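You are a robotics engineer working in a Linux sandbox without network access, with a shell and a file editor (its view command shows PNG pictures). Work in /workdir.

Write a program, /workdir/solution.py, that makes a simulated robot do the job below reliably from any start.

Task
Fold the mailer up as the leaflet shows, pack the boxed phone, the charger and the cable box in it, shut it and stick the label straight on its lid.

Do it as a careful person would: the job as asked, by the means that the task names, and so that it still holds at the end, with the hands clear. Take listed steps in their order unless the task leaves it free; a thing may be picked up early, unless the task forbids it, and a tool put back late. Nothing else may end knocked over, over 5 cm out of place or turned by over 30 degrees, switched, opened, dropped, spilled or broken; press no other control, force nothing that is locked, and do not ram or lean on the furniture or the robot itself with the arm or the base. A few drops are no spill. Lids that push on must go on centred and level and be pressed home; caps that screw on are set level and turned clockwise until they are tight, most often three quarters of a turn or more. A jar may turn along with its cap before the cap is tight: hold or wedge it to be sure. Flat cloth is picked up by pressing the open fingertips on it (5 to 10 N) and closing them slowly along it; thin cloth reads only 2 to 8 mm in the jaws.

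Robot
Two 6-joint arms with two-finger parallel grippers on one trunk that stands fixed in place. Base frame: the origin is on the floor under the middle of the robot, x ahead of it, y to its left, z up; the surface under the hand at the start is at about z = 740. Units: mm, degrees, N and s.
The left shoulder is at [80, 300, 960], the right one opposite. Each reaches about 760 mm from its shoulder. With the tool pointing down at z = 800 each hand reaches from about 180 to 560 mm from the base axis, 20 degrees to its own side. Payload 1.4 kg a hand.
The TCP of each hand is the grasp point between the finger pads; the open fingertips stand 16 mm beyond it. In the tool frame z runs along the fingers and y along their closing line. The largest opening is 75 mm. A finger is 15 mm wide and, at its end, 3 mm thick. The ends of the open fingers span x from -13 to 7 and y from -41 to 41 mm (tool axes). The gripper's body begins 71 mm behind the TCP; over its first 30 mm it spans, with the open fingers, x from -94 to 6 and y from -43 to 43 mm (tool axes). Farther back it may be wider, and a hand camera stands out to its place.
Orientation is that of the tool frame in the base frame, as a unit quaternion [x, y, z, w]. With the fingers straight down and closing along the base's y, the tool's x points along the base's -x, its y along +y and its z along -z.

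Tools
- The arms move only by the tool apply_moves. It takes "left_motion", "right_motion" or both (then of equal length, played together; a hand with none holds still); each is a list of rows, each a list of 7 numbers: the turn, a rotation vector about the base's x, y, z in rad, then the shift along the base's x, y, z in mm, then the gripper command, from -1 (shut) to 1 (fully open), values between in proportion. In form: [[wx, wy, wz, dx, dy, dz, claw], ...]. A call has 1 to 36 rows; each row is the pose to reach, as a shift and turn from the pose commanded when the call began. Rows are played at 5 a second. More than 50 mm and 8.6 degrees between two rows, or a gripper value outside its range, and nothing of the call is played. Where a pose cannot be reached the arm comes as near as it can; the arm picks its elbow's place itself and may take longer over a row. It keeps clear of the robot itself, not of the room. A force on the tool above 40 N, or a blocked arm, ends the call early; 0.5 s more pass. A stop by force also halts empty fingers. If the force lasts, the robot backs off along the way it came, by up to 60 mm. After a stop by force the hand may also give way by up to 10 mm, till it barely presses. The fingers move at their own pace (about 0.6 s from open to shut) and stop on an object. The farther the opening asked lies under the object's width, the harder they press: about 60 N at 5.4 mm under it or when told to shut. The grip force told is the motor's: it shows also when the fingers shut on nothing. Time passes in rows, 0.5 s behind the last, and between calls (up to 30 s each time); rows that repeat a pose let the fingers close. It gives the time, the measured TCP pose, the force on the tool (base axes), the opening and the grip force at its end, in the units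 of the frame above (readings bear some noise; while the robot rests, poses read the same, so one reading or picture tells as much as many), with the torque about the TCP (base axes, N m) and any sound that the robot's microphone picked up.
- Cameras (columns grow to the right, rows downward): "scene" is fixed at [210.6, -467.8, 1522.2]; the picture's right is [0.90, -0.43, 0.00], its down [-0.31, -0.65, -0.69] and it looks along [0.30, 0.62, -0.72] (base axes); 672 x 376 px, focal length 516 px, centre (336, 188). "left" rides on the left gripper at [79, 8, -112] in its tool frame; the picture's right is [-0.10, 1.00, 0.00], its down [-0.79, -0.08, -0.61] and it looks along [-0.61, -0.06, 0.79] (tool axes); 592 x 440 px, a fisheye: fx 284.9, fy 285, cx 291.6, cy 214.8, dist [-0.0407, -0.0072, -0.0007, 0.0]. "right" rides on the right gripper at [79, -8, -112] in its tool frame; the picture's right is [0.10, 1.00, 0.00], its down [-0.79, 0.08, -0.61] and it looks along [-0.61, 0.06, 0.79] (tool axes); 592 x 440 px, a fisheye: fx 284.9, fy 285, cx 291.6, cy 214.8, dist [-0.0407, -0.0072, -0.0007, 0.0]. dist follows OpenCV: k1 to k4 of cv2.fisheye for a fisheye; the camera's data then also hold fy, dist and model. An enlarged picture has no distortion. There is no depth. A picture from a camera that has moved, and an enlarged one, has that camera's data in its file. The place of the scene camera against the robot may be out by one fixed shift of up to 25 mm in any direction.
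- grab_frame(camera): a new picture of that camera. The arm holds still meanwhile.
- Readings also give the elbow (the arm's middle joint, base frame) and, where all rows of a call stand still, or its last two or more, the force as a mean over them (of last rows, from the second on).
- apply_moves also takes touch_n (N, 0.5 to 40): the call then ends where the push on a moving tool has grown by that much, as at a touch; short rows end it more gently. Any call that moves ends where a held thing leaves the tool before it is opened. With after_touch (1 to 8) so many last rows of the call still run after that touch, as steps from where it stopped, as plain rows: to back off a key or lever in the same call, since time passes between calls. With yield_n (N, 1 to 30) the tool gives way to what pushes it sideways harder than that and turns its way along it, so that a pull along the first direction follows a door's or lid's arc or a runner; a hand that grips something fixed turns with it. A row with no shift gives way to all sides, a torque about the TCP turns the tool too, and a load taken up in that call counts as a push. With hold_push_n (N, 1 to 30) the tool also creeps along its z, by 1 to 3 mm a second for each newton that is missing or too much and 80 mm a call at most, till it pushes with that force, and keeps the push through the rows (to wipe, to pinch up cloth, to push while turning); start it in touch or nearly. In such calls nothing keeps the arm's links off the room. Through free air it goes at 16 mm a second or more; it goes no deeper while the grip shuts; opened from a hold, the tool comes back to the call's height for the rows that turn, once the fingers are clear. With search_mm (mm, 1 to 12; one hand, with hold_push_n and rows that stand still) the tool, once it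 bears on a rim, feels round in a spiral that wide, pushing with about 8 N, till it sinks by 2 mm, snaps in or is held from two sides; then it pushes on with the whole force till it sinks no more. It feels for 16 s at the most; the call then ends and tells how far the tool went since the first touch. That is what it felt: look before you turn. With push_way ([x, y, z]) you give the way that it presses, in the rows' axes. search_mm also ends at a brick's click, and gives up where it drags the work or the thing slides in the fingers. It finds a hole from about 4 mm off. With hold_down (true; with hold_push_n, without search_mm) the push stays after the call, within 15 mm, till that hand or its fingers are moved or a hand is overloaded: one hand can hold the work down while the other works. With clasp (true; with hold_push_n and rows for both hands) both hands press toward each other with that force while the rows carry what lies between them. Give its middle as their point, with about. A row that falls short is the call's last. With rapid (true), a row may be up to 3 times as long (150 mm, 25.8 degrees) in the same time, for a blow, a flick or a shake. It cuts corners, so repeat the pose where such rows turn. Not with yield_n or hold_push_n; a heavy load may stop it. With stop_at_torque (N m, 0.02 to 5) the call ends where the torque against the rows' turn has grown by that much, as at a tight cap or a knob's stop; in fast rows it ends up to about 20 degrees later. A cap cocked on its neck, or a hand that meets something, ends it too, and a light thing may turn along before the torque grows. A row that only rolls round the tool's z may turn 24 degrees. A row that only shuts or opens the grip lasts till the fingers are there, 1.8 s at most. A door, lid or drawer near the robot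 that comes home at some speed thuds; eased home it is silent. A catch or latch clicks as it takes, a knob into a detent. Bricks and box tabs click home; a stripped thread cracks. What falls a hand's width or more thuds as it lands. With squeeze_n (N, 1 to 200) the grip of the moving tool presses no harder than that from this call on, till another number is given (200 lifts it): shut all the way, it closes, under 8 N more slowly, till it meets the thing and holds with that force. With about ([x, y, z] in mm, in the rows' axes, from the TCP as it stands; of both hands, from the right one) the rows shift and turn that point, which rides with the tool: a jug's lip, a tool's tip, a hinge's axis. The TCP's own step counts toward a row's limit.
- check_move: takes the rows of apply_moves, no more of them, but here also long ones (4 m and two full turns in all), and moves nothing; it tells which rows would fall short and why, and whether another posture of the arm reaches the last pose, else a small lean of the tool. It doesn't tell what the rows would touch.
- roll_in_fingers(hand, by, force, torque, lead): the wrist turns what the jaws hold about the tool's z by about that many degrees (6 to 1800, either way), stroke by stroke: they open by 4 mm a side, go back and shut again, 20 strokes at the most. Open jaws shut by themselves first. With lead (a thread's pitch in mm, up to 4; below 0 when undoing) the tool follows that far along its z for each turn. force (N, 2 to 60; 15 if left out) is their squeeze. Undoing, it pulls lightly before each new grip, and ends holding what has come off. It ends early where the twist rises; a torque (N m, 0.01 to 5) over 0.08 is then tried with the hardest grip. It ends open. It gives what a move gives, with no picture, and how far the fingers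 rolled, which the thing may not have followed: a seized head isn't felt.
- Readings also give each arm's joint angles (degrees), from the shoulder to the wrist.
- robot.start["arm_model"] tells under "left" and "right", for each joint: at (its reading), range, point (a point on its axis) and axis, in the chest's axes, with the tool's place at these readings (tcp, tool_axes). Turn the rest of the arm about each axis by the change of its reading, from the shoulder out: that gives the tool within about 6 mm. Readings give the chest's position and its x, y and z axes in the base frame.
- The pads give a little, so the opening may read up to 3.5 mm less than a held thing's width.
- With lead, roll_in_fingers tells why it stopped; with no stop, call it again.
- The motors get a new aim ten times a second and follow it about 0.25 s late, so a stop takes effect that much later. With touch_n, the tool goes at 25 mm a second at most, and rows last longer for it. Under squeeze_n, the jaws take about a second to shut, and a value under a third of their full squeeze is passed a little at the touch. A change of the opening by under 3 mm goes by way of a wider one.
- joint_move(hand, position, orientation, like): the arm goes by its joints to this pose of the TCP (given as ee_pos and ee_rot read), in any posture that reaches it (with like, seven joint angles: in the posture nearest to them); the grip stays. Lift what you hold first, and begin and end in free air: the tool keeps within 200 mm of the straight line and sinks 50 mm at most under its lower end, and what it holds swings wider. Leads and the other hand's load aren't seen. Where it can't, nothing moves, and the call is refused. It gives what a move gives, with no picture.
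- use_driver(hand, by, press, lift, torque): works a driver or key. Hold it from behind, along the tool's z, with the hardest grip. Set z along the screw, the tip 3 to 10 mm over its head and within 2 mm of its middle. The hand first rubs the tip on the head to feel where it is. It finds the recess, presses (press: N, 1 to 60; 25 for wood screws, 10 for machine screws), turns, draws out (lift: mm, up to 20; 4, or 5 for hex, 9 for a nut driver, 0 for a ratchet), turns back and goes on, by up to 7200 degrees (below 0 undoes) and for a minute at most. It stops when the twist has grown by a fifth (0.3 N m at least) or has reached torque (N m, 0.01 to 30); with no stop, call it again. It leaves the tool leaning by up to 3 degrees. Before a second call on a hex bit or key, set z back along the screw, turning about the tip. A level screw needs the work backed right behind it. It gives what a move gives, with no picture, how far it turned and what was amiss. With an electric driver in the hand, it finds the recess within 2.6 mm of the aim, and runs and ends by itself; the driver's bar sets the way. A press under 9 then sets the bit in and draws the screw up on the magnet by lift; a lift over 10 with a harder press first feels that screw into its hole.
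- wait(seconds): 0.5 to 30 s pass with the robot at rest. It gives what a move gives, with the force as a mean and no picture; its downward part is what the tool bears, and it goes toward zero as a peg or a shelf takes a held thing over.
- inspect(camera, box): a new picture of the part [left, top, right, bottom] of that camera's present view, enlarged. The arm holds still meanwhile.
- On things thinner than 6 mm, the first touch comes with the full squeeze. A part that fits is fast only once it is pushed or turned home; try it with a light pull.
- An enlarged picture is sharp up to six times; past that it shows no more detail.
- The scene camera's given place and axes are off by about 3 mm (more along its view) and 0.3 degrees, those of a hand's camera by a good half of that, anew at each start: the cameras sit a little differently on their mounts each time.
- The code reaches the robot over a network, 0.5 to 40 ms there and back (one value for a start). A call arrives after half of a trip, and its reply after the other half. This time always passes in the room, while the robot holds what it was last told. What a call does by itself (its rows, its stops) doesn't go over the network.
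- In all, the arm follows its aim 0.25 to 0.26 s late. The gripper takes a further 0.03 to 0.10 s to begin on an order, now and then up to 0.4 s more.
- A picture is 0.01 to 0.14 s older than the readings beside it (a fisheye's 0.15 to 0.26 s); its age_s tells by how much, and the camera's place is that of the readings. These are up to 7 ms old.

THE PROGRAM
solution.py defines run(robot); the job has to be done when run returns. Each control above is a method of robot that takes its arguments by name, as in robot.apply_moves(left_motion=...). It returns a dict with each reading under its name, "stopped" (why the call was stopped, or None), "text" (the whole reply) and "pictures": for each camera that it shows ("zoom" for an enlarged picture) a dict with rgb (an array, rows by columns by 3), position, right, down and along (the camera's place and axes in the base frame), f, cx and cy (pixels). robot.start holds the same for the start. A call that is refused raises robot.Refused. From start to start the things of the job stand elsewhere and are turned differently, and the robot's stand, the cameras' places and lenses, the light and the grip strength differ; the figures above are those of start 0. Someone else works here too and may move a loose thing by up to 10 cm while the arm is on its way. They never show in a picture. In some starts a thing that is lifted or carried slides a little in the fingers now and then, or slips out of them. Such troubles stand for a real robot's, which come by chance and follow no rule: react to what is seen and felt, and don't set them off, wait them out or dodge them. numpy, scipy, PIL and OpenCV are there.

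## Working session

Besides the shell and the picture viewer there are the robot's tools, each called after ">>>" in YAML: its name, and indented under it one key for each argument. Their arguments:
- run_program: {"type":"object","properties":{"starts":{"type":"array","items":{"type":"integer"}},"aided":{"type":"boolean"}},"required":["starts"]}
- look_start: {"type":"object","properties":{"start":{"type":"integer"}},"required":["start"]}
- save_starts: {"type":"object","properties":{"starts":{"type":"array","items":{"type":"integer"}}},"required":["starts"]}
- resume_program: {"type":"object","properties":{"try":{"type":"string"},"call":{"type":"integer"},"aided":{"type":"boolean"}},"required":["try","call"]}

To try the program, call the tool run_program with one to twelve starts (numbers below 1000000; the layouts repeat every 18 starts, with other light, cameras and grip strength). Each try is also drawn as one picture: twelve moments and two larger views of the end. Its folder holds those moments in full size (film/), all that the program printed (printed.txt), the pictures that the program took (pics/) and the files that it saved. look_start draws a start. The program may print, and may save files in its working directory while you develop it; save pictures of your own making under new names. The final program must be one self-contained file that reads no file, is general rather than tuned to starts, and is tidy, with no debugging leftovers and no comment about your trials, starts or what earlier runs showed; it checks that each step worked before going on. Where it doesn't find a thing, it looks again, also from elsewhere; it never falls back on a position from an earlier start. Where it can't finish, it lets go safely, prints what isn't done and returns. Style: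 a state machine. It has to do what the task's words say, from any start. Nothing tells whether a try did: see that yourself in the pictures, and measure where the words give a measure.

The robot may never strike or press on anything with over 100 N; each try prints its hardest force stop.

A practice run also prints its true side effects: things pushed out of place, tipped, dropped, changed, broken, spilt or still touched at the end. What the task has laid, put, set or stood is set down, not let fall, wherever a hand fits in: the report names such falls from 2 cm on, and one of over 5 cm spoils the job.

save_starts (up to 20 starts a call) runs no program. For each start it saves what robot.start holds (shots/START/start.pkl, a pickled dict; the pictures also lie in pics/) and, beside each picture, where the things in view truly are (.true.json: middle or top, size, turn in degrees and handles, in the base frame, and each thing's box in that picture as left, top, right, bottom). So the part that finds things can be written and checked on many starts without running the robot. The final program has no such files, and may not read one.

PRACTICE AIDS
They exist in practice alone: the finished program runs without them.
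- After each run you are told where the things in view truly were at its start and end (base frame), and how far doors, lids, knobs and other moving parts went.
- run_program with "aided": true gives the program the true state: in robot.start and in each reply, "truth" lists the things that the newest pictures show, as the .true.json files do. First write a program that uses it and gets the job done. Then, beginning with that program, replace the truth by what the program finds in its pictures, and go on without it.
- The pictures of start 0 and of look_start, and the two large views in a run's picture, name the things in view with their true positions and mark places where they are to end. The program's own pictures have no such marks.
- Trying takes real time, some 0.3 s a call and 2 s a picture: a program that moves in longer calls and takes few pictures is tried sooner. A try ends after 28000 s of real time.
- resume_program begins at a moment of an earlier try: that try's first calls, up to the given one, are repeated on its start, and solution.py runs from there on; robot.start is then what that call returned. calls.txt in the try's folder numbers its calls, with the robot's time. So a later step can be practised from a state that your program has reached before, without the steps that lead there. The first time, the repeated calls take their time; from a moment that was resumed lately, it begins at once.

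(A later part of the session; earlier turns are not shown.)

```bash
cd /workdir; for s in 36 51 50 45; do echo "=== $s"; tail -n 28 runs/097_start$s/out.txt | cut -c1-230; done
```

```text
=== 36
STOPPED 260 stopped in row 2 (left hand): the held thing left the tool; the commanded pose is now the measured one
make_side L: feR=-10 front=87 innerR=2 beR=-20 back=85 lid=-20 flap=13 m-95,363,75 d[1 5 1]   CK281 t552 c64
  slide -95,363,75 for [-94 368 106] -> -95,367,102 #292 d[0 5 1] 
STOPPED 366 stopped in row 2 (right hand): the held thing left the tool; the commanded pose is now the measured one
make_side R: front=88 back=86 lid=-20 flap=13 m-95,362,101 d[1 5 2]   CK387 t766 c94
pack phone: front=88 back=86 lid=-20 flap=13 m-95,362,101 d[0 5 2]  box[-5,6,12]-91 CK412 t803 c97
pack phone: front=88 back=86 lid=-20 flap=13 m-95,362,101 d[0 5 2]  box[-5,6,12]-91 CK415 t810 c97
pack charger: the left arm cannot reach [636. 281. 846.]
pack charger: front=88 back=86 lid=-20 flap=13 m-95,362,101 d[1 5 2]   CK434 t839 c100
pack charger: front=88 back=86 lid=-20 flap=13 m-95,362,101 d[0 5 3]  box[-5,7,12]-91 cha[-44,7,35]91 CK459 t873 c103
pack charger: front=88 back=86 lid=-20 flap=13 m-95,362,101 d[0 5 3]  box[-5,7,12]-91 cha[-44,7,35]91 CK462 t879 c103
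  slide -95,362,101 for [-95 367  74] -> -95,360,71 #474 d[0 5 3] 
pack cable box: front=88 back=86 lid=-20 flap=13 m-95,360,71 d[1 5 3]  box[-5,8,12]-91 cha[-44,9,35]92 cab[7,-1,46]-88 CK511 t951 c109
pack cable box: front=88 back=86 lid=-20 flap=13 m-95,360,71 d[1 5 3]  box[-5,8,12]-91 cha[-44,9,35]92 cab[7,-1,46]-88 CK514 t957 c109
fold_wing L: front=88 back=86 wingL=83 lid=-17 flap=15 m-95,370,66 d[1 5 3]   CK542 t1008 c115
fold_wing R: front=88 back=87 wingL=83 wingR=92 lid=-18 flap=53 m-97,371,70 d[0 5 3] flap:68!53  CK571 t1069 c121
fold_wing L: front=88 back=87 wingL=87 wingR=92 lid=-22 flap=44 m-97,364,70 d[1 6 2]   CK593 t1114 c125
bend_flap: front=88 back=87 wingL=87 wingR=92 lid=-22 flap=66 m-96,371,72 d[-0 5 3]   CK605 t1137 c128
STOPPED 628 stopped in row 2 (right hand): the held thing left the tool; the commanded pose is now the measured one
shut: the move fell short
shut: front=88 back=91 wingL=87 wingR=92 lid=24 flap=66 m-96,370,72 d[0 6 3]   CK638 t1193 c135
STOPPED 645 stopped in row 3 (right hand): the force on the tool passed its limit at 40 N (the readings are from after the stop); the commanded pose is now the measured one
shut: the move was stopped in row 3 (right hand): the force on the tool passed its limit at 40 N (the readings are from after the stop); the commanded pose is now the measured one
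shut: front=88 back=91 wingL=87 wingR=92 lid=24 flap=66 m-96,367,72 d[1 5 4]   CK654 t1230 c140
shut: front=88 back=91 wingL=89 wingR=92 lid=77 flap=99 m-89,363,96 d[1 5 3] flap:92!99  CK689 t1294 c146
shut: there is no free way for the right hand
shut: front=88 back=91 wingL=89 wingR=92 lid=78 flap=98 m-89,363,96 d[1 5 4]   CK699 t1327 c159
shut: front=88 back=89 wingL=89 wingR=92 lid=81 flap=96 m-86,295,83 d[0 6 2] flap:85!96  CK728 t1390 c170
=== 51
crimp_back: beR=-34 front=18 back=118 beL=-34 lid=-21 flap=12 m-88,393,-23 d[-0 6 -5] back:91!118  CK151 t314 c31
raise_front: feR=-6 beR=-34 front=86 back=90 feL=-6 beL=-34 lid=-21 flap=12 m-88,394,-23 d[-0 7 -4]   CK179 t368 c38
make_side L: feR=-7 beR=-34 front=88 back=87 lid=-22 flap=12 m-88,393,-20 d[-1 8 -6]   CK270 t538 c55
  slide -88,393,-20 for [-89 386   4] -> -88,378,7 #281 d[-0 8 -5] 
STOPPED 358 stopped in row 2 (right hand): the held thing left the tool; the commanded pose is now the measured one
make_side R: front=87 back=87 lid=-24 flap=12 m-87,379,11 d[-0 8 -5] innerR:100!93 topR:80!86  CK379 t770 c108
pack phone: front=87 back=87 lid=-24 flap=12 m-87,379,11 d[-1 9 -6] innerR:100!93 topR:80!86 box[-1,5,12]89 CK404 t805 c110
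pack phone: front=87 back=87 lid=-24 flap=12 m-87,379,11 d[-1 9 -6] innerR:100!93 topR:80!86 box[-1,5,12]89 CK410 t815 c111
pack charger: front=87 back=87 lid=-24 flap=12 m-87,379,11 d[-1 9 -6] innerR:100!93 topR:80!86 box[-1,5,12]89 CK425 t839 c113
pack charger: front=87 back=87 lid=-20 flap=12 wingL=2 m-87,378,10 d[-1 9 -6] innerR:100!93 topR:80!86 box[0,5,12]89 cha[-48,10,35]91 CK450 t873 c116
pack charger: front=87 back=87 lid=-20 flap=12 wingL=2 m-87,378,10 d[-1 9 -6] innerR:100!93 topR:80!86 box[0,5,12]89 cha[-48,10,35]91 CK453 t879 c116
pack cable box: front=87 back=87 lid=-20 flap=12 wingL=2 m-87,378,10 d[-1 9 -7] innerR:100!93 topR:80!86 box[0,6,12]89 cha[-48,10,35]91 cab[25,9,31]90 CK478 t915 c119
pack cable box: front=87 back=87 lid=-20 flap=12 wingL=2 m-87,378,10 d[-1 9 -7] innerR:100!93 topR:80!86 box[0,6,12]89 cha[-48,10,35]91 cab[25,9,31]90 CK481 t920 c119
fold_wing L: front=87 back=88 lid=-21 flap=19 wingL=94 m-87,377,10 d[-1 9 -5] innerR:100!93 topR:80!86  CK509 t973 c124
fold_wing R: front=87 back=88 wingR=89 lid=-20 flap=58 wingL=94 m-88,375,10 d[-1 8 -5] innerR:100!93 topR:80!86  CK538 t1032 c131
STOPPED 561 stopped in row 4 (left hand): the held thing left the tool; the commanded pose is now the measured one
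STOPPED 564 stopped in row 1 (left hand): the held thing left the tool; the commanded pose is now the measured one
shut: front=91 back=91 wingR=89 lid=53 flap=49 wingL=93 m-91,372,19 d[-1 9 -6] innerR:100!93 topR:80!86 front:84!91  CK587 t1108 c136
bend_flap: the fingers have missed the mailer
bend_flap: front=91 back=91 wingR=89 lid=53 flap=49 wingL=93 m-91,372,19 d[-1 8 -6] innerR:100!93 topR:80!86  CK596 t1132 c139
bend_flap: the fingers have missed the mailer
bend_flap: front=91 back=91 wingR=89 lid=53 flap=49 wingL=93 m-91,372,19 d[-1 9 -6] innerR:100!93 topR:80!86  CK604 t1149 c142
bend_flap: the fingers have missed the mailer
bend_flap: front=91 back=91 wingR=89 lid=53 flap=49 wingL=93 m-91,372,19 d[-1 9 -6] innerR:100!93 topR:80!86  CK612 t1161 c146
bend_flap: the fingers have missed the mailer
bend_flap: front=91 back=91 wingR=89 lid=53 flap=49 wingL=93 m-91,372,19 d[-1 9 -6] innerR:100!93 topR:80!86  CK620 t1173 c148
bend_flap: the fingers have missed the mailer
bend_flap: front=91 back=91 wingR=89 lid=53 flap=49 wingL=93 m-91,372,19 d[-1 9 -6] innerR:100!93 topR:80!86  CK628 t1186 c151
=== 50
raise_front: beL=-36 back=90 front=84 lid=-25 flap=6 beR=-36 m-87,405,-28 d[0 -14 10]   CK185 t362 c35
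make_side R: beL=-36 back=87 front=86 lid=-25 flap=7 m-87,408,-17 d[1 -14 11]   CK279 t537 c59
make_side L: back=87 front=87 lid=-25 flap=7 m-87,413,-18 d[1 -14 9]   CK374 t720 c91
pack phone: back=87 front=87 lid=-25 flap=7 m-87,413,-18 d[0 -14 10]  box[0,1,12]-90 CK398 t756 c94
pack phone: back=87 front=87 lid=-25 flap=7 m-87,413,-18 d[0 -14 10]  box[0,1,12]-90 CK401 t762 c94
pack charger: back=87 front=87 lid=-25 flap=7 m-87,413,-18 d[0 -14 10]  box[0,1,12]-90 cha[-57,6,35]89 CK422 t794 c97
pack charger: back=87 front=87 lid=-25 flap=7 m-87,413,-18 d[0 -14 10]  box[0,1,12]-90 cha[-57,6,35]89 CK425 t800 c97
pack cable box: back=87 front=87 lid=-25 flap=7 m-87,413,-18 d[1 -14 10]  box[0,1,12]-90 cha[-57,6,35]89 cab[23,3,31]-90 CK449 t832 c99
pack cable box: back=87 front=87 lid=-25 flap=7 m-87,413,-18 d[1 -14 10]  box[0,1,12]-90 cha[-57,6,35]89 cab[23,3,31]-90 CK452 t838 c100
  track 460 FAILED 42/170 d[1 -39 8] lid:-20!-5 flap:23!8
fold_wing L: back=87 front=87 wingL=83 lid=-14 flap=10 m-88,435,-18 d[1 -14 11]   CK480 t889 c106
fold_wing R: back=87 front=87 wingL=83 lid=-14 flap=55 wingR=93 m-90,444,-15 d[1 -14 11] flap:69!55  CK508 t947 c113
shut: back=91 front=87 wingL=88 lid=54 flap=47 wingR=93 m-96,440,-13 d[1 -14 8] topL:80!92  CK556 t1042 c136
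  slide -96,440,-13 for [-95 366  -5] -> -96,440,-13 #556 d[1 -14 8] topL:80!92
bend_flap: the mailer cannot be slid from where it is
bend_flap: back=91 front=87 wingL=88 lid=54 flap=47 wingR=93 m-96,440,-13 d[1 -14 8] topL:80!92  CK562 t1054 c141
  slide -96,440,-13 for [-95 366  -5] -> -96,440,-13 #562 d[1 -14 8] topL:80!92
bend_flap: the mailer cannot be slid from where it is
bend_flap: back=91 front=87 wingL=88 lid=54 flap=47 wingR=93 m-96,440,-13 d[1 -14 9] topL:80!92  CK566 t1064 c147
  slide -96,440,-13 for [-95 366  -4] -> -96,440,-13 #566 d[1 -14 9] topL:80!92
bend_flap: the mailer cannot be slid from where it is
bend_flap: back=91 front=87 wingL=88 lid=54 flap=47 wingR=93 m-96,440,-13 d[1 -14 11] topL:80!92  CK571 t1076 c153
  slide -96,440,-13 for [-95 366  -2] -> -96,440,-13 #571 d[1 -14 11] topL:80!92
bend_flap: the mailer cannot be slid from where it is
bend_flap: back=91 front=87 wingL=88 lid=54 flap=47 wingR=93 m-96,440,-13 d[1 -14 11] topL:80!92  CK575 t1085 c159
  slide -96,440,-13 for [-95 366  -2] -> -96,440,-13 #575 d[1 -14 11] topL:80!92
bend_flap: the mailer cannot be slid from where it is
bend_flap: back=91 front=87 wingL=88 lid=54 flap=47 wingR=93 m-96,440,-13 d[1 -14 11] topL:80!92  CK579 t1093 c165
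=== 45
make_side R: flap=49 lid=-27 back=86 front=87 m-86,390,65 d[0 -2 6] flap:15!49  CK410 t851 c123
pack phone: flap=49 lid=-27 back=86 front=87 m-86,390,65 d[0 -2 6] flap:15!49 box[-1,1,12]-91 CK434 t886 c125
pack phone: flap=48 lid=-30 back=86 front=87 m-86,390,65 d[0 -2 6] flap:15!48 box[-1,1,12]-90 CK437 t892 c125
pack charger: flap=48 lid=-30 back=86 front=87 m-86,390,65 d[1 -1 6] flap:15!48 box[-1,1,12]-90 cha[-53,11,35]-90 CK461 t929 c128
pack charger: flap=48 lid=-30 back=86 front=87 m-86,390,65 d[1 -1 6] flap:15!48 box[-1,1,12]-90 cha[-53,11,35]-90 CK464 t933 c129
pack cable box: flap=48 lid=-30 back=86 front=87 m-86,390,65 d[1 -1 6] flap:15!48 box[-1,1,12]-90 cha[-53,11,35]-90 CK479 t959 c130
pack cable box: flap=48 lid=-30 back=86 front=87 m-86,390,65 d[1 -1 6] flap:15!48 box[-1,1,12]-90 cha[-53,11,35]-90 cab[26,6,31]90 CK500 t990 c133
pack cable box: flap=48 lid=-30 back=86 front=87 m-86,390,65 d[1 -1 6] flap:15!48 box[-1,1,12]-90 cha[-53,11,35]-90 cab[26,6,31]90 CK503 t994 c133
fold_wing L: wingL=81 flap=36 lid=-22 back=87 front=87 m-86,416,67 d[1 -2 7]   CK531 t1046 c139
fold_wing R: wingR=95 wingL=81 flap=60 lid=-24 back=88 front=87 m-88,417,69 d[0 -2 7] flap:67!60  CK559 t1104 c146
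shut: wingR=94 wingL=81 flap=68 lid=20 back=84 front=87 m-97,413,56 d[-0 -1 5] flap:83!68 lid:93!20 back:91!84 innerL:100!92 topL:80!87  CK610 t1184 c151
take_label: the fingers have missed the label
take_label: wingR=94 wingL=81 flap=68 lid=20 back=84 front=87 m-97,413,56 d[-0 -1 6] flap:83!68 lid:93!20 back:91!84 innerL:100!92 topL:80!87  CK627 t1232 c164
take_label: wingR=94 wingL=81 flap=68 lid=20 back=84 front=87 m-97,413,56 d[-0 -1 6] flap:83!68 lid:93!20 back:91!84 innerL:100!92 topL:80!87  CK640 t1264 c172
  track 644 FAILED 78/209 d[-4 -16 -34] flap:83!77 lid:93!23 back:91!84 innerL:100!92 topL:80!87
lay_label: the mailer is not where or as it should be
lay_label: wingR=89 wingL=81 flap=77 lid=23 back=84 front=87 m-92,430,95 d[0 -2 6] wingR:96!89 flap:84!77 lid:93!23 back:91!84 innerL:100!92 topL:80!87  CK649 t1285 c175
  track 653 FAILED 42/142 d[4 -7 -73] wingR:96!111 lid:93!23 back:91!84 innerL:100!92 topL:80!87
lay_label: the mailer is not where or as it should be
lay_label: wingR=95 wingL=82 flap=79 lid=23 back=84 front=87 m-96,435,174 d[-0 -2 7] flap:84!79 lid:91!23 back:92!84 innerL:100!92 topL:80!87  CK657 t1311 c180
  track 661 FAILED 34/149 d[16 47 -17] flap:84!78 lid:91!35 back:92!84 innerL:100!92 topL:80!87
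lay_label: the mailer is not where or as it should be
lay_label: wingR=95 wingL=82 flap=78 lid=35 back=84 front=87 m-112,386,198 d[-1 -2 5] lid:94!35 back:89!84 innerL:100!92 topL:80!87  CK665 t1329 c182
  track 668 FAILED 40/132 d[13 43 -31] lid:94!31 back:89!84 innerL:100!92 topL:80!87
lay_label: the mailer is not where or as it should be
lay_label: wingR=95 wingL=82 flap=78 lid=31 back=84 front=87 m-126,341,234 d[0 -2 5] lid:95!31 innerL:100!92 topL:80!87  CK672 t1340 c185
lay_label: wingR=94 wingL=88 flap=88 lid=56 back=85 front=87 m-140,342,235 d[3 -31 49] flap:77!88 lid:94!56 innerL:100!87 topL:80!92 box[6,0,12]-90 cha[-44,11,35]-91 cab[30,6,31]89 CK692 t1381 c188
smooth_label: the label is not on the lid
```

```bash
cd /workdir; cat src/z_job.py; cat src/i_shut.py
```

```text
# ---------------------------------------------------------------- the job

def on_bench(middle, spread):
    """How ill places suit work that wants the mailer square, lid away from the robot, about so far ahead."""
    return lambda yaw, x, y: (wrap(yaw + 90) / 7) ** 2 + ((x - middle) / spread) ** 2 + (y / 130) ** 2


def beside_end(end):
    """Points that the hands need free to fold an end of the mailer."""
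    return [(SIGN[end] * u, v, 0) for u, v in ((245, -5), (160, 95), (160, -95))]


def flap_at_hand(yaw, x, y):
    """How ill places suit the raising of the back wall by the flap."""
    flap_x, flap_y = x - 255 * np.sin(np.radians(yaw)), y + 255 * np.cos(np.radians(yaw))
    far = np.hypot(flap_x - 80, np.abs(flap_y) - 300)
    return (np.maximum(far - 480, 0) / 25) ** 2 + (np.maximum(310 - flap_x, 0) / 15) ** 2 + (np.maximum(x - 480, 0) / 30) ** 2


class Job:
    """The state machine. The state follows from how the mailer is seen to be; each state works, and then the mailer is
    looked at again. A state that fails lets go, and comes round again if it is still needed."""

    TRIES = 7

    def __init__(self, robot):
        self.rig = Rig(robot)
        self.world = self.rig.world
        self.eyes = Eyes(self.rig)
        self.mover = Mover(self.rig, self.eyes)
        self.folder = Closer(self.rig)
        self.packer = Packer(self.rig)
        self.labeller = Labeller(self.rig)
        self.done = set()
        self.tries = collections.Counter()
        self.unsure = None                                  # ranges of the hinges that have been worked on since the last look

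    def state(self):
        angles = self.world.angles
        if "survey" not in self.done:
            return ("survey",)
        if self.unsure is not None:
            return ("look",)
        open_ends = [end for end in SIGN if end not in self.done]
        if max(angles["outer" + end] for end in SIGN) < 25 and max(angles[name] for name in EARS) < 45:
            if angles["back"] < 45:
                return ("raise_back",) if angles["flap"] + 3 * angles["back"] > 14 else ("lift_flap",)
            if angles["front"] < 9:
                return ("lift_front",)
            if angles["back"] < (82 if self.tries["crimp_back",] < 2 else 77):
                return ("crimp_back",)
            if angles["front"] < 76:
                return ("raise_front",)
        if open_ends:
            end = min(open_ends, key=self.cramped)
            return "seat_side" if angles["outer" + end] > 78 else "make_side", end
        for name in GOODS:
            if name not in self.done:
                return "pack", name
        if angles["back"] + angles["lid"] < 172:
            for end in SIGN:
                if angles["wing" + end] < 82:
                    return "fold_wing", end
            return ("bend_flap",) if angles["flap"] < 52 else ("shut",)
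        if "label laid" not in self.done:
            return ("lay_label",) if self.labeller.carrier else ("take_label",)
        return None if "label" in self.done else ("smooth_label",)

    def run(self):
        while (state := self.state()) and self.tries[state] < self.TRIES:
            self.tries[state] += 1
            self.step(*state)
        self.labeller.carrier = None
        self.let_go()
        for hand in HANDS:
            with contextlib.suppress(Trouble, self.rig.robot.Refused):
                self.rig.park(hand)
        print(f"Not done: the job ends at the step {' '.join(state)}." if state else "The job is done.")

    def step(self, name, *arguments):
        try:
            getattr(self, name)(*arguments)
        except (Trouble, self.rig.robot.Refused) as trouble:
            print(f"{' '.join((name, *arguments))}: {trouble}")
            self.let_go()
            self.unsure = self.unsure or self.loose_hinges()

    def loose_hinges(self):
        """Ranges round the angles of the lid, its flap and the front wall, which anything may have bent while they stand free."""
        angles = self.world.angles
        free = {"front": angles["front"] > 45 and not self.done & set(SIGN)} | dict.fromkeys(("lid", "flap"), 45 < angles["back"] + angles["lid"] < 165)
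        return {name: (angles[name] - 30, angles[name] + 30) for name in free if free[name]}

    def let_go(self):
        """Take the hands off whatever they touch, and back along their fingers. One that carries the label keeps it."""
        rig = self.rig
        for hand in sorted(set(HANDS) - {self.labeller.carrier}, key=lambda hand: (hand == self.folder.holding, hand)):
            arm, now = rig.arms[hand], Stop(self.world.tool(hand))
            near = rig.posture(hand).from_cloud(card_cloud(self.world.frames()))[0] < 20
            with contextlib.suppress(Trouble, rig.robot.Refused):
                if arm.load:
                    self.packer.set_down(hand)
                elif hand in rig.busy or arm.squeeze > 3 and arm.opening > 1 or now.T[2, 3] < self.world.table + 50 or near:
                    grip = min(arm.opening + 22, 75) * (arm.opening > 1)
                    rig.play({hand: [(arm.q + SAG, grip, np.zeros(6))]}, 3, squeeze_n=200)
                    rig.goal[hand] = None
                    rig.withdraw(hand, 60)
        rig.busy.clear()
        self.folder.holding = None

    def arranged(self, plan, unfit, room):
        """Slide the mailer to where plan() gives a low cost, unless it is there; returns what else plan gives."""
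        world, loose = self.world, [name for name in GOODS if name not in self.done]
        for slides in range(8):
            here, found = world.place, []
            for route in itertools.islice(self.mover.routes(unfit, loose, room, 5 + 3 * slides), 7):
                world.x[30:33] = route[-1]
                cost, *ways = plan()
                world.x[30:33] = here
                found.append((cost + 3 * len(found), route, ways))
                if min(item[0] for item in found) < 22 + 6 * len(found):
                    break
            cost, route, ways = min(found, key=lambda item: item[0], default=(np.inf, None, None))
            if cost >= PROHIBITIVE:
                raise Trouble("there is no place with room for this")
            if len(route) == 1:
                return ways
            self.mover.slide(route)
        raise Trouble("the mailer does not get to its place")

    def approach(self, way):
        """Take a hand to the start of its way, and look at the mailer from there. One that is held need not be recognised."""
        before = self.world.mailer
        self.rig.travel(way.hand, way.build()[:len(way.stops)])
        with contextlib.suppress(*[Trouble] * bool(self.folder.holding)):
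            self.eyes.track([self.rig.view(way.hand)])
        if np.any(np.array(gap(before, self.world.mailer)) > (25, 8)):
            raise Trouble("the mailer has been moved")

    # ------------------------------------------------------------ the states

    def survey(self):
        eyes = self.eyes
        views = eyes.look_round(50.0 * (self.tries["survey",] > 1))
        eyes.find_blank(views)
        missing = [name for name in GOODS if not eyes.find_good(views, name) and name not in self.rig.boxes]
        if not eyes.find_label(views) and "label" not in self.rig.boxes:
            missing.append("label")
        eyes.find_room(views)
        if missing:
            raise Trouble("not found: " + ", ".join(missing))
        self.done.add("survey")

    def look(self):
        again = self.tries["look",] - 1
        self.eyes.review(vec(3, 10) * (1 + again), HANDS[again % 2:][:1] if again else HANDS, **self.unsure)
        self.unsure, self.tries["look",] = None, 0

    def lift(self, name, plan, last):
        """Prise a panel up a little, so that a finger gets under its edge."""
        for tilt in (15, last)[int(self.world.angles[name] > 3):]:
            way = plan(tilt)
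            if way.cost >= PROHIBITIVE:
                raise Trouble(f"the {name} is out of reach")
            self.approach(way)
            self.unsure = {name: (0, 39)}
            self.folder.prise(way, name, 2 if tilt < 20 else 5)
            self.world.expect(name, crease_rest(1.05 * tilt) + 2, 4)
            self.world.loosen(2, 7)

    def back_plan(self):
        plan = self.folder.push_plan("back", "flap", ((-52, 280), (52, 280)), 118, 24, {"lid": 12, "flap": 6}, preload=4.5)
        return self.folder.two_handed(*plan)

    def lift_flap(self):
        def prising(tilt):
            return self.folder.prise_way("flap", [(-50, 50)], 51.7, 5, tilt)

        def plan():
            cost, flap = prising(48).cost, self.world.angles["flap"]
            if cost < PROHIBITIVE:
                self.world.x[World.HINGE["flap"]] = 24
                cost += self.back_plan()[0]
                self.world.x[World.HINGE["flap"]] = flap
            return (cost,)
        self.arranged(plan, flap_at_hand, [(0, 290, 0)])
        self.lift("flap", prising, 48)

    def push_held(self, name, work, hold, seconds, **ranges):
        self.approach(hold)
        self.folder.hold(hold)
        self.approach(work)
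        self.unsure = ranges
        self.folder.push(work, name, seconds)
        self.folder.release()

    def raise_back(self):
        def unfit(*place):
            return flap_at_hand(*place) + 8 * max(self.tries["raise_back",] - 2, 0) * on_bench(320, 60)(*place)
        work, hold = self.arranged(self.back_plan, unfit, [(0, 290, 0)])
        self.push_held("back", work, hold, 5, back=(0, 90), lid=(-6, 30), flap=(0, 48))

    def lift_front(self):
        def prising(tilt):
            return self.folder.prise_way("front", [(-80, -22), (22, 80)], 58.8, 5, tilt)
        self.arranged(lambda: (prising(38).cost,), on_bench(385, 16), [(0, -120, 0)])
        self.lift("front", prising, 38)

    def crimp_back(self):
        folder, fold = self.folder, 152 if self.world.angles["back"] < 75 else 157
        work, hold = self.arranged(lambda: folder.two_handed(*folder.crimp_plan(fold), held=(0, 5)), on_bench(380, 22), [(0, 150, 0)])
        self.approach(hold)
        folder.hold(hold)
        self.approach(work)
        self.unsure = {"back": (60, 102), "lid": (-39, 21), "flap": (-42, 39), "back earL": (-54, -6), "back earR": (-54, -6)}
        folder.crimp(work, 10)

    def raise_front(self):
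        def plan():
            pairs = []
            for hand, s in SIDE.items():
                pairs.append(self.folder.two_handed(*self.folder.push_plan("front", "front", ((50 * s, -116.3), (35 * s, -116.3)), 147, 15), [hand]))
                if pairs[-1][0] < 12:
                    break
            return min(pairs, key=lambda pair: pair[0])
        work, hold = self.arranged(plan, on_bench(390, 20), [(0, -140, 0)])
        self.push_held("front", work, hold, 8, front=(0, 99))
        for end in SIGN:
            self.world.expect("front ear" + end, -7, 4)

    def cramped(self, end):
        """What an end of the mailer lacks of room; an end that has been begun comes first."""
        lack = self.mover.hindrance(self.world.place[None], GOODS, beside_end(end))[1][0]
        return lack - self.world.angles["back ear" + end]

    def make_side(self, end):
        """While one hand holds the front wall, the other folds the ears of an end in and rolls the side over them."""
        folder, hand, world = self.folder, END_HAND[end], self.world

        def plan():
            roll = folder.best_way(*folder.roll_plan(end), [hand])
            hold = folder.best_way(*folder.pinch_plan(end), [OTHER[hand]], lambda way: folder.crowding(roll, way), 30)
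            cost = roll.cost + hold.cost + folder.crowding(roll, hold)
            for name in ("back ear" + end, "front ear" + end):
                if cost < PROHIBITIVE and world.angles[name] < 77:
                    cost += folder.ear_way(name, hold).cost / 2
            return cost, roll, hold
        roll, hold = self.arranged(plan, on_bench(380, 35), beside_end(end))
        self.approach(hold)
        self.unsure = {"front": (45, 96)}
        folder.pinch(hold)
        back, front = ("back ear" + end, 77, 6, -66), ("front ear" + end, 77, 6, 27)
        for name, least, seconds, lowest in (back, back, back, front, front, ("back", 85, 3, 72)):
            if world.angles[name] < least and world.angles["outer" + end] < 25:
                way = folder.ear_way(name, hold, end)
                if way.cost >= PROHIBITIVE:
                    raise Trouble(f"the {name} is out of reach")
                self.approach(way)
                self.unsure = {name: (lowest, 105)}
                folder.push(way, name, seconds)
                self.eyes.review((1, 3), [hand], **self.unsure)
        self.approach(roll)
        self.unsure = {"outer" + end: (0, 93), "top" + end: (0, 96), "inner" + end: (0, 111)}
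        if folder.roll(roll, end):
            self.locked(end)
        folder.release()

    def seat_side(self, end):
        """Press home a side that stays up without having clicked. One that stays up through a second press is home."""
        way = self.folder.seat_way(end)
        if way.cost >= PROHIBITIVE:
            raise Trouble("the side is out of reach")
        self.approach(way)
        self.unsure = {"outer" + end: (42, 93), "top" + end: (30, 96), "inner" + end: (57, 111)}
        if self.folder.seat(way) or self.tries["seat_side", end] > 1:
            self.locked(end)

    def locked(self, end):
        self.done.add(end)
        self.world.lock(end)
        self.unsure = {}

    def locate(self, name, views=()):
        """Find one of the goods, or the label, near where it was; if these views do not show it, look from elsewhere."""
        eyes, was = self.eyes, self.rig.boxes[name][0][:3, 3]
        if name in GOODS and not views:
            views = [eyes.lookout(was, steep=self.world.footing(was, {}) > self.world.table)]
        for radius, target, hands in ((130, None, None), (130, was, HANDS), (400, self.world.mailer[:3, 3], HANDS), (400, was, HANDS[:1]), (620, was, HANDS[1:])):
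            if hands:
                views = [eyes.lookout(target, hands, steep=target is not was), self.rig.view("scene")]
            if eyes.find_label(views, near=was[:2], radius=radius) if name == "label" else eyes.find_good(views, name, was[:2], radius):
                return
        raise Trouble(f"the {name} is not to be seen")

    def reach_for(self, name, plan):
        """Take a hand to the start of the way that plan() gives for a thing, till the thing is seen where it was planned for."""
        rig = self.rig
        for _ in range(4):
            planned, way = rig.boxes[name][0], plan()
            if way.cost >= PROHIBITIVE:
                raise OutOfReach(f"the {name} is out of reach")
            views = []
            for first in [self.eyes.aside(way.hand, way.stops[0], planned[:3, 3])] * (name in GOODS) + way.stops[:1]:
                rig.travel(way.hand, [first, *way.stops])
                views.append(rig.view(way.hand))
            if name in GOODS:
                self.eyes.gauge_height(views, name)
            else:
                self.eyes.gauge_label(views[0])
            self.locate(name, views[-1:])
            rig.boxes[name] = nearest_turn(rig.boxes[name][0], planned), rig.boxes[name][1]
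            if max(gap(planned, rig.boxes[name][0])) < 20:
                return way
        raise Trouble(f"the {name} does not stay in its place")

    def pack(self, name):
        """Look where a good lies. Unless that is well in the mailer, draw it within reach or put it in, and come round again."""
        rig, packer = self.rig, self.packer
        self.locate(name)
        if packer.lies_well(name, [other for other in GOODS if other in self.done]):
            self.done.add(name)
        elif not packer.inside(name) and packer.packing_way(name, False).cost > 30:
            packer.fetch(self.reach_for(name, lambda: packer.fetching_way(name)), name)
        else:
            if not packer.inside(name):
                self.arranged(lambda: (packer.packing_way(name).cost,), on_bench(375, 45), [(0, 0, 0)])
            try:
                way = self.reach_for(name, lambda: packer.packing_way(name))
            except OutOfReach:
                if packer.inside(name):
                    raise
                return packer.fetch(self.reach_for(name, lambda: packer.fetching_way(name)), name)
            packer.take(way, name)
            arm, T = rig.arms[way.hand], self.world.tool(way.hand)
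            arm.load = inverse(T) @ self.eyes.held_good(rig.view(way.hand), name, T @ arm.load[0]), *arm.load[1:]
            rig.travel(way.hand, [shifted(stop, 0, 0) for stop in way.build()[3:5]])
            self.eyes.track([rig.view(way.hand), rig.close_up(self.world.mailer[:3, 3], 190)])
            packer.put(way)

    def fold_wing(self, end):
        folder, hand, angles = self.folder, END_HAND[end], self.world.angles
        bend = 106 if angles["flap"] < 52 and max(angles["wing" + other] for other in SIGN if other != end) > 82 else None

        def plan():
            work = folder.best_way(*folder.wing_plan(end), [hand], None, 100)
            hold = folder.best_way(*folder.clamp_plan(bend), [OTHER[hand]], lambda way: folder.crowding(work, way.part(0, 3)), 40)
            return work.cost + hold.cost + folder.crowding(work, hold.part(0, 3)), work, hold
        work, hold = self.arranged(plan, on_bench(365, 25), [(0, 110, 0)])
        self.approach(hold.part(0, 3))
        self.unsure = {"lid": (-39, 45), "flap": (0, 75), "wing" + end: (0, 105)}
        folder.pinch(hold)
        self.approach(work)
        folder.push(work, "wing" + end, 6)
        if bend:
            folder.bend(hold, 2)
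        folder.release()

    def bend_flap(self):
        def plan():
            way = self.folder.best_way(*self.folder.clamp_plan(106), HANDS, None, 40)
            return way.cost, way
        way, = self.arranged(plan, on_bench(365, 25), [(0, 110, 0)])
        self.approach(way)
        self.unsure = dict(lid=(-39, 66), flap=(0, 75))
        self.folder.pinch(way)
        self.folder.bend(way, 2)

    def shut(self):
        folder = self.folder
        work, hold = self.arranged(lambda: folder.two_handed(*folder.tuck_plan(), HANDS, (4, None), folder.backstop_way), on_bench(370, 25), [(0, 90, 0)])
        self.approach(work)
        self.unsure = dict(lid=(-33, 93), flap=(24, 99))
        folder.draw_lid(work)
        folder.back_up(hold)
        folder.tuck(work)
        folder.release()

    def take_label(self):
        self.locate("label")
        self.arranged(lambda: (self.labeller.taking_way().cost,), on_bench(410, 70), [(0, 0, 0)])
        self.labeller.take(self.reach_for("label", self.labeller.taking_way))
        feeder = self.rig.boxes["label"][0]
        if self.eyes.spot([self.rig.view(self.labeller.carrier)], "label", feeder[2, 3], feeder[:2, 3], 0) is not None:
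            self.labeller.carrier = None
            raise Trouble("the fingers have missed the label")

    def lay_label(self):
        """Carry the label over the lid, see with the other hand's camera how it hangs, and lay it down."""
        rig, labeller = self.rig, self.labeller
        lay, other = labeller.laying_way(labeller.carrier, labeller.pinching), OTHER[labeller.carrier]
        rig.travel(lay.hand, lay.stops)
        rig.busy.add(lay.hand)
        for _ in range(3):
            view = self.eyes.lookout(labeller.carried()[:3, 3], [other], steep=True)
            self.eyes.track([view])
            if (seen := self.eyes.held_label(view, labeller.carried())) is not None:
                break
        else:
            seen = labeller.carried()
        press = labeller.pressing_way(lay.build()[0].place, [(0, 25)], [other], lambda way: labeller.crowding(way, lay.part(0, 4)))
        rig.travel(other, press.stops[:1])
        try:
            labeller.lay(lay, press, seen)
        finally:
            self.done |= set() if labeller.carrier else {"label laid"}

    def smooth_label(self):
        planned = self.labeller.place()
        view = self.eyes.lookout(planned[:3, 3], steep=True)
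        self.eyes.track([view])
        seen = self.eyes.spot([view], "label", planned[2, 3], planned[:2, 3], 80)
        if seen is None:
            self.done -= {"label laid"} if self.tries["smooth_label",] % 2 == 0 else set()
            raise Trouble("the label is not on the lid")
        self.labeller.smooth(nearest_turn(seen, planned))
        self.done.add("label")

# ---------------------------------------------------------------- shutting

class Closer(Folder):
    """The handgrips that fold the lid's wings and flap and shut the mailer."""

    def clamp_plan(self, bend=None):
        """What holds the open lid by its flap. With bend, it goes on to fold the flap so far, the lid leaning back."""
        world = self.world

        def build(flip, u, lean):
            def stop(lid, flap, grip=0):
                shape = {"lid": lid, "flap": flap}
                frames = world.frames(**shape)
                T = frames["flap"] @ tip_at(vec(u, 246, 0), axes((np.tan(np.radians(lean)), -1, 0), flip * UP))
                (crease, axis), moment = hinge_line(frames, "flap"), crease_moment("flap", 0, flap)
                force, arm = frames["lid"][:3, :3] @ vec(0, -6, -moment / 100), crease - apply(T, TIP)
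                return Stop(T, grip, force, shape, ("lid", "flap"), axis * moment + cross(arm - axis * (arm @ axis), force))
            lid = np.clip(world.angles["lid"] + 7, -24, -12)
            shut = stop(lid, 90 - lid - world.angles["back"])
            seen, held = (apply(world.frames(**shape)["flap"], (u, 270, 0)) for shape in ({}, shut.shape))
            round_it = shifted(Stop(shut.T, 70, touch=shut.touch), 0.8 * (seen - held) * (1, 1, 0))
            stops = [shifted(round_it, 55), round_it, shut]
            if bend:
                loose = stop(-15, crease_rest(bend) + 4)
                loose = Stop(loose.T, 30, shape=loose.shape, touch=loose.touch)
                stops += [stop(*step) for step in ((-20, 40), (-25, 62), (-25, 84), (-25, bend))] + [loose, shifted(loose, 60)]
            return (u / 40) ** 2 + (lean / 30) ** 2, stops
        return build, [(-45, 45), (-42, 42)]

    def bend(self, way, seconds):
        rig, hand = self.rig, way.hand
        *stops, loose, clear = way.build()[3:]
        rig.make_room(hand, stops)
        rig.go(hand, stops, 60)
        self.pause(seconds)
        rig.go(hand, [shifted(stops[-2], 0), shifted(loose, 0, 0), loose, clear], 90)
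        rig.busy.discard(hand)
        self.holding = None
        for name, angle in loose.shape.items():
            self.world.expect(name, angle, 8)

    def wing_plan(self, end):
        s = SIGN[end]
        return self.push_plan("wing" + end, "wing" + end, ((134.8 * s, 170), (134.8 * s, 198)), 143, 16)

    # Tucking in: the angle of the lid from the table behind, the flap's, the hand's lean toward the front, the fingertip's
    # v on the flap, the press down and toward the back.
    TUCK = [(90, 70, 0, 259, 2, 0), (107, 78, 0, 259, 2.5, 0), (122, 90, 0, 259, 3, 0.8), (133, 106, 5, 259, 3, 2), (143, 119, 19, 259, 3, 2.6),
            (152, 121, 28, 259, 3, 2.6), (160, 116, 30, 259, 3.5, 2.2), (165, 108, 17, 251, 4, 1.5)]

    def tucking(self):
        """The steps of tucking in. A lid that is far forward already no longer resists; there the flap is bent first."""
        lid, flap = self.world.angles["back"] + self.world.angles["lid"], self.world.angles["flap"]
        first = [(lid, flap, 0, 259, 0.5 * (lid < 105), 0)]
        if lid < 105:
            return first + self.TUCK
        bending = [(lid + 2, 80, 0, 259, 0, 2.5), (lid + 3, 98, 10, 259, 0, 4), (lid + 4, 114, 19, 259, 0.5, 4)]
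        return 3 * first + bending + [(*step[:4], step[4] * (step[0] - lid) / (175 - lid), step[5]) for step in self.TUCK if step[0] > lid + 8]

    def tuck_plan(self):
        """What shuts the lid: one fingertip draws it down by the flap till the other comes to lie on it; the two bend
        the flap between them and guide it in behind the front wall, and the second presses the lid home."""
        world = self.world

        def build(flip, u, high, low):
            M, wall, stops = world.mailer, world.angles["back"], []

            def orientation(lid, lean):
                aside = np.interp(lid, (95, 135), (high, low))
                return turn(M[:3, 0] * lean) @ axes(-leaning(M[:3, 0], aside, UP, 0), flip * M[:3, 1])

            def stop(lid, flap, lean, v, down, back):
                shape = {"back": max(wall, 88), "lid": lid - max(wall, 88), "flap": flap} if stops else {}
                frames, R = world.frames(**shape), orientation(lid, lean)
                p, normal = apply(frames["flap"], (u, v, -HALF_CARD)), frames["lid"][:3, 2]
                grip = (apply(frames["lid"], (u, 200, -HALF_CARD)) - p) @ normal / (flip * R[:, 1] @ normal) if lid > 120 else 44
                return Stop(on_toe(p, R, -flip * grip / 2), grip, back * M[:3, 1] - down * UP, shape, ("lid", "flap", "front"))

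            def on_lid(lid, flap, v, force):
                shape = {"back": 90, "lid": lid - 90, "flap": flap}
                T = on_toe(apply(world.frames(**shape)["lid"], (u, v, -HALF_CARD)), orientation(lid, 0), flip * 30)
                return Stop(T, 60, -force * UP, shape, ("lid", "flap", "front"))
            for step in self.tucking():
                stops.append(stop(*step))
            stops += [on_lid(170, 97, 192, 4), on_lid(176, 92, 200, 5), on_lid(181, 90, 205, 8)]
            return (u / 30) ** 2 + (high / 40) ** 2 + (low / 15) ** 2, [shifted(stops[0], 45), shifted(stops[0], 10)] + stops + [shifted(stops[-1], 70)]
        return build, [(-30, 30), (-45, 45), (-35, 35)]

    def backstop_way(self, work):
        """A way to stand shut fingers on the table behind the mailer, in line with the push of a way of work."""
        M = self.world.mailer
        line, shape = apply(inverse(M), apply(work.stops[-6].T, TIP))[0], work.stops[0].shape

        def build(flip, u, aside, behind, roll):
            M = self.world.mailer
            R = axes(-leaning(M[:3, 0], aside, M[:3, 1], behind), flip * polar(roll))
            down = Stop(on_toe(apply(M, (line + u, 61, -HALF_CARD)), R), 0, -self.HOLD_FORCE * UP, shape, ("back", "base"))
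            low = apply(inverse(M) @ down.T, GRIPPER_AT[:16])
            cost = shortfall((low[TIPS:, 1] - 0.06 * low[TIPS:, 2]).min() - low[:TIPS, 1].min(), -2, 2)
            down.T[:3, 3] += M[:3, 1] * (55 - low[:TIPS, 1].min())
            behind_it = shifted(down, 17 * M[:3, 1] + 8 * UP)
            return cost + (u / 12) ** 2, [shifted(behind_it, 70), behind_it, down]
        return self.best_way(build, [(-20, 20), (-58, 58), (0, 35), (-90, 90)], [OTHER[work.hand]],
                             lambda way: self.crowding(work, way), 120)

    def back_up(self, way):
        above, behind, down = way.build()
        self.rig.travel(way.hand, [above, behind, down])
        self.rig.go(way.hand, [behind], 90)
        self.land(way.hand, down)
        self.grasped(way.hand)

    def draw_lid(self, way):
        """Draw the lid forward and keep it there, which leaves room behind the mailer."""
        above, ready, *stops = way.build()[:5]
        self.rig.go(way.hand, [ready, shifted(stops[0], 0)] + stops[1:], 60)
        for name, angle in stops[-1].shape.items():
            self.world.expect(name, angle, 8)
        self.rig.busy.add(way.hand)

    def tuck(self, way):
        rig, hand = self.rig, way.hand
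        *stops, clear = way.build()[5:]
        self.steer(hand, stops[:-3], 8)
        rig.go(hand, stops[-3:], 40)
        self.pause(6)
        rig.go(hand, [shifted(stops[-1], 0), shifted(stops[-1], 15 * UP)], 20)
        rig.go(hand, [clear], 90)
        rig.busy.discard(hand)
        for name, angle in clear.shape.items():
            self.world.expect(name, angle, 4)
```

```bash
cd /workdir; for s in 38 40 48; do echo "=== $s"; tail -n 22 runs/097_start$s/out.txt | cut -c1-200; done
```

```text
=== 38
STOPPED 446 stopped in row 1 (right hand): the held thing left the tool; the commanded pose is now the measured one
STOPPED 454 stopped in row 16 (right hand): the arm was blocked; the commanded pose is now the measured one
make_side R: the move was stopped in row 16 (right hand): the arm was blocked; the commanded pose is now the measured one
make_side R: topR=80 outerR=90 feR=90 innerR=99 beR=90 front=87 back=86 lid=-24 flap=11 m-97,391,140 d[1 -12 1] topR:92!80 feR:85!90 innerR:80!99  CK463 t922 c141
seat_side R: topR=84 outerR=90 feR=90 innerR=95 beR=90 front=87 back=90 lid=-24 flap=11 m-98,388,135 d[1 -13 2] topR:92!84 feR:85!90 innerR:87!95  CK477 t950 c144
seat_side R: front=87 back=90 lid=-24 flap=11 m-98,388,135 d[1 -13 2] topR:80!95 innerR:100!85  CK487 t974 c145
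STOPPED 499 stopped in row 5 (left hand): the held thing left the tool; the commanded pose is now the measured one
pack phone: the move was stopped in row 5 (left hand): the held thing left the tool; the commanded pose is now the measured one
pack phone: front=87 back=90 lid=-24 flap=11 m-98,388,135 d[1 -13 2] topR:80!95 innerR:100!85  CK506 t1001 c148
pack phone: front=87 back=90 lid=-24 flap=11 m-98,388,135 d[1 -13 2] topR:80!95 innerR:100!85 box[-3,4,11]-90 CK530 t1035 c150
pack phone: front=87 back=90 lid=-24 flap=11 m-98,388,135 d[1 -13 2] topR:80!95 innerR:100!85 box[-3,4,11]-90 CK533 t1042 c151
pack charger: front=87 back=90 lid=-24 flap=11 m-98,388,135 d[1 -13 1] topR:80!95 innerR:100!85 box[-3,4,12]-90 cha[-52,8,35]-89 CK556 t1074 c153
pack charger: front=87 back=90 lid=-24 flap=11 m-98,388,135 d[1 -13 1] topR:80!95 innerR:100!85 box[-3,4,12]-90 cha[-52,8,35]-89 CK559 t1079 c153
  slide -98,388,135 for [-87 390  16] -> -88,406,17 #572 d[1 -12 3] topR:80!94 innerR:100!86
pack cable box: the left arm cannot reach [663. 382. 805.]
pack cable box: front=87 back=90 lid=-24 flap=11 m-88,406,17 d[1 -12 3] topR:80!94 innerR:100!86  CK588 t1133 c159
pack cable box: front=87 back=90 lid=-24 flap=11 m-88,406,17 d[1 -12 3] topR:80!94 innerR:100!86 box[-2,4,12]-90 cha[-39,33,35]-84 cab[-33,-18,31]89 CK626 t1190 c161
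pack cable box: the fingers have missed the cable box
pack cable box: front=87 back=90 lid=-24 flap=11 m-88,406,17 d[1 -12 3] topR:80!94 innerR:100!86  CK642 t1218 c164
pack cable box: the fingers have missed the cable box
pack cable box: front=87 back=90 lid=-24 flap=11 m-88,406,17 d[1 -12 3] topR:80!94 innerR:100!86  CK658 t1243 c166
pack cable box: the cable box is out of reach
=== 40
survey:  m-96,271,-47 d[-0 4 -2]   CK24 t23 c3
lift_flap: flap=22 m-96,267,-47 d[-0 3 -2]   CK54 t89 c9
raise_back: back=64 flap=28 m-97,269,-49 d[0 2 -3]   CK80 t145 c17
  slide -97,269,-49 for [-77 376  -7] -> -77,377,-6 #92 d[1 2 -2] 
lift_front: front=16 back=62 flap=25 m-77,378,-4 d[0 2 -2]   CK120 t236 c23
crimp_back: front=16 back=92 beL=-41 beR=-41 lid=-30 flap=12 m-78,392,0 d[0 1 -2]   CK144 t295 c28
raise_front: front=81 back=92 beL=-41 beR=-41 lid=-29 flap=12 m-82,399,3 d[0 1 -1]   CK172 t352 c36
  slide -82,399,3 for [-82 370 -13] -> -81,370,-5 #183 d[2 -2 -2] 
make_side L: front=86 back=86 beR=-41 lid=-28 flap=12 m-81,376,-7 d[0 1 -1]   CK281 t576 c68
  slide -81,376,-7 for [-91 377  22] -> -90,374,28 #292 d[0 1 -2] 
make_side R: front=87 back=86 lid=-28 flap=12 m-90,381,30 d[1 -0 -1]   CK386 t795 c116
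pack phone: there is no place with room for this
pack phone: front=87 back=87 lid=-28 flap=12 m-90,381,30 d[1 -1 -1]   CK392 t809 c121
pack phone: there is no place with room for this
pack phone: front=87 back=87 lid=-28 flap=12 m-90,381,30 d[1 -1 -0]   CK398 t824 c126
pack phone: there is no place with room for this
pack phone: front=87 back=87 lid=-28 flap=12 m-90,381,30 d[1 -0 -1]   CK404 t832 c131
pack phone: front=87 back=87 lid=-28 flap=12 m-90,381,30 d[1 -0 -1]   CK419 t856 c133
pack phone: front=87 back=87 lid=-27 flap=12 m-90,381,30 d[1 0 -1]  box[2,5,12]90 CK442 t891 c135
=== 48
survey:  m-84,263,167 d[-2 6 -4]   CK24 t25 c4
lift_flap: flap=25 m-84,266,167 d[-2 9 -5]   CK52 t98 c17
raise_back: back=64 flap=29 m-84,266,167 d[-2 8 -6]   CK78 t152 c23
  slide -84,266,167 for [-86 379  86] -> -83,366,99 #89 d[-2 5 -9] 
STOPPED 112 stopped in row 5 (left hand): the held thing left the tool; the commanded pose is now the measured one
lift_front: back=61 front=18 flap=29 m-84,366,101 d[-2 6 -9]   CK120 t240 c28
crimp_back: beR=-18 beL=-18 back=87 lid=-17 front=18 flap=11 m-84,373,99 d[-3 5 -9]   CK143 t300 c34
raise_front: beR=-18 beL=-18 back=84 lid=-18 front=83 flap=11 m-94,392,103 d[-2 5 -11]   CK172 t355 c39
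make_side R: topR=56 innerR=2 outerR=47 feR=80 beR=87 beL=-18 back=86 lid=-19 front=83 flap=11 m-93,390,105 d[-2 4 -12]   CK284 t551 c63
STOPPED 305 stopped in row 13 (right hand): the arm was blocked; the commanded pose is now the measured one
make_side R: the move was stopped in row 13 (right hand): the arm was blocked; the commanded pose is now the measured one
make_side R: topR=58 innerR=33 outerR=51 feR=81 beR=87 beL=-18 back=86 lid=-19 front=83 flap=11 m-93,390,106 d[-2 4 -13]   CK314 t600 c69
make_side R: topR=58 innerR=33 outerR=49 feR=81 beR=85 beL=-18 back=86 lid=-19 front=83 flap=11 m-93,385,106 d[-3 5 -12]   CK342 t647 c76
make_side R: topR=58 innerR=33 outerR=51 feR=81 beR=87 beL=-18 back=86 lid=-21 front=83 flap=11 m-94,373,111 d[-2 5 -12] topR:12!58 innerR:82!33  CK370 t693 c83
make_side R: topR=58 innerR=33 outerR=48 feR=80 beR=84 beL=-18 back=89 lid=-22 front=83 flap=11 m-94,370,111 d[-3 5 -12] beR:89!84 back:83!89  CK394 t731 c89
```

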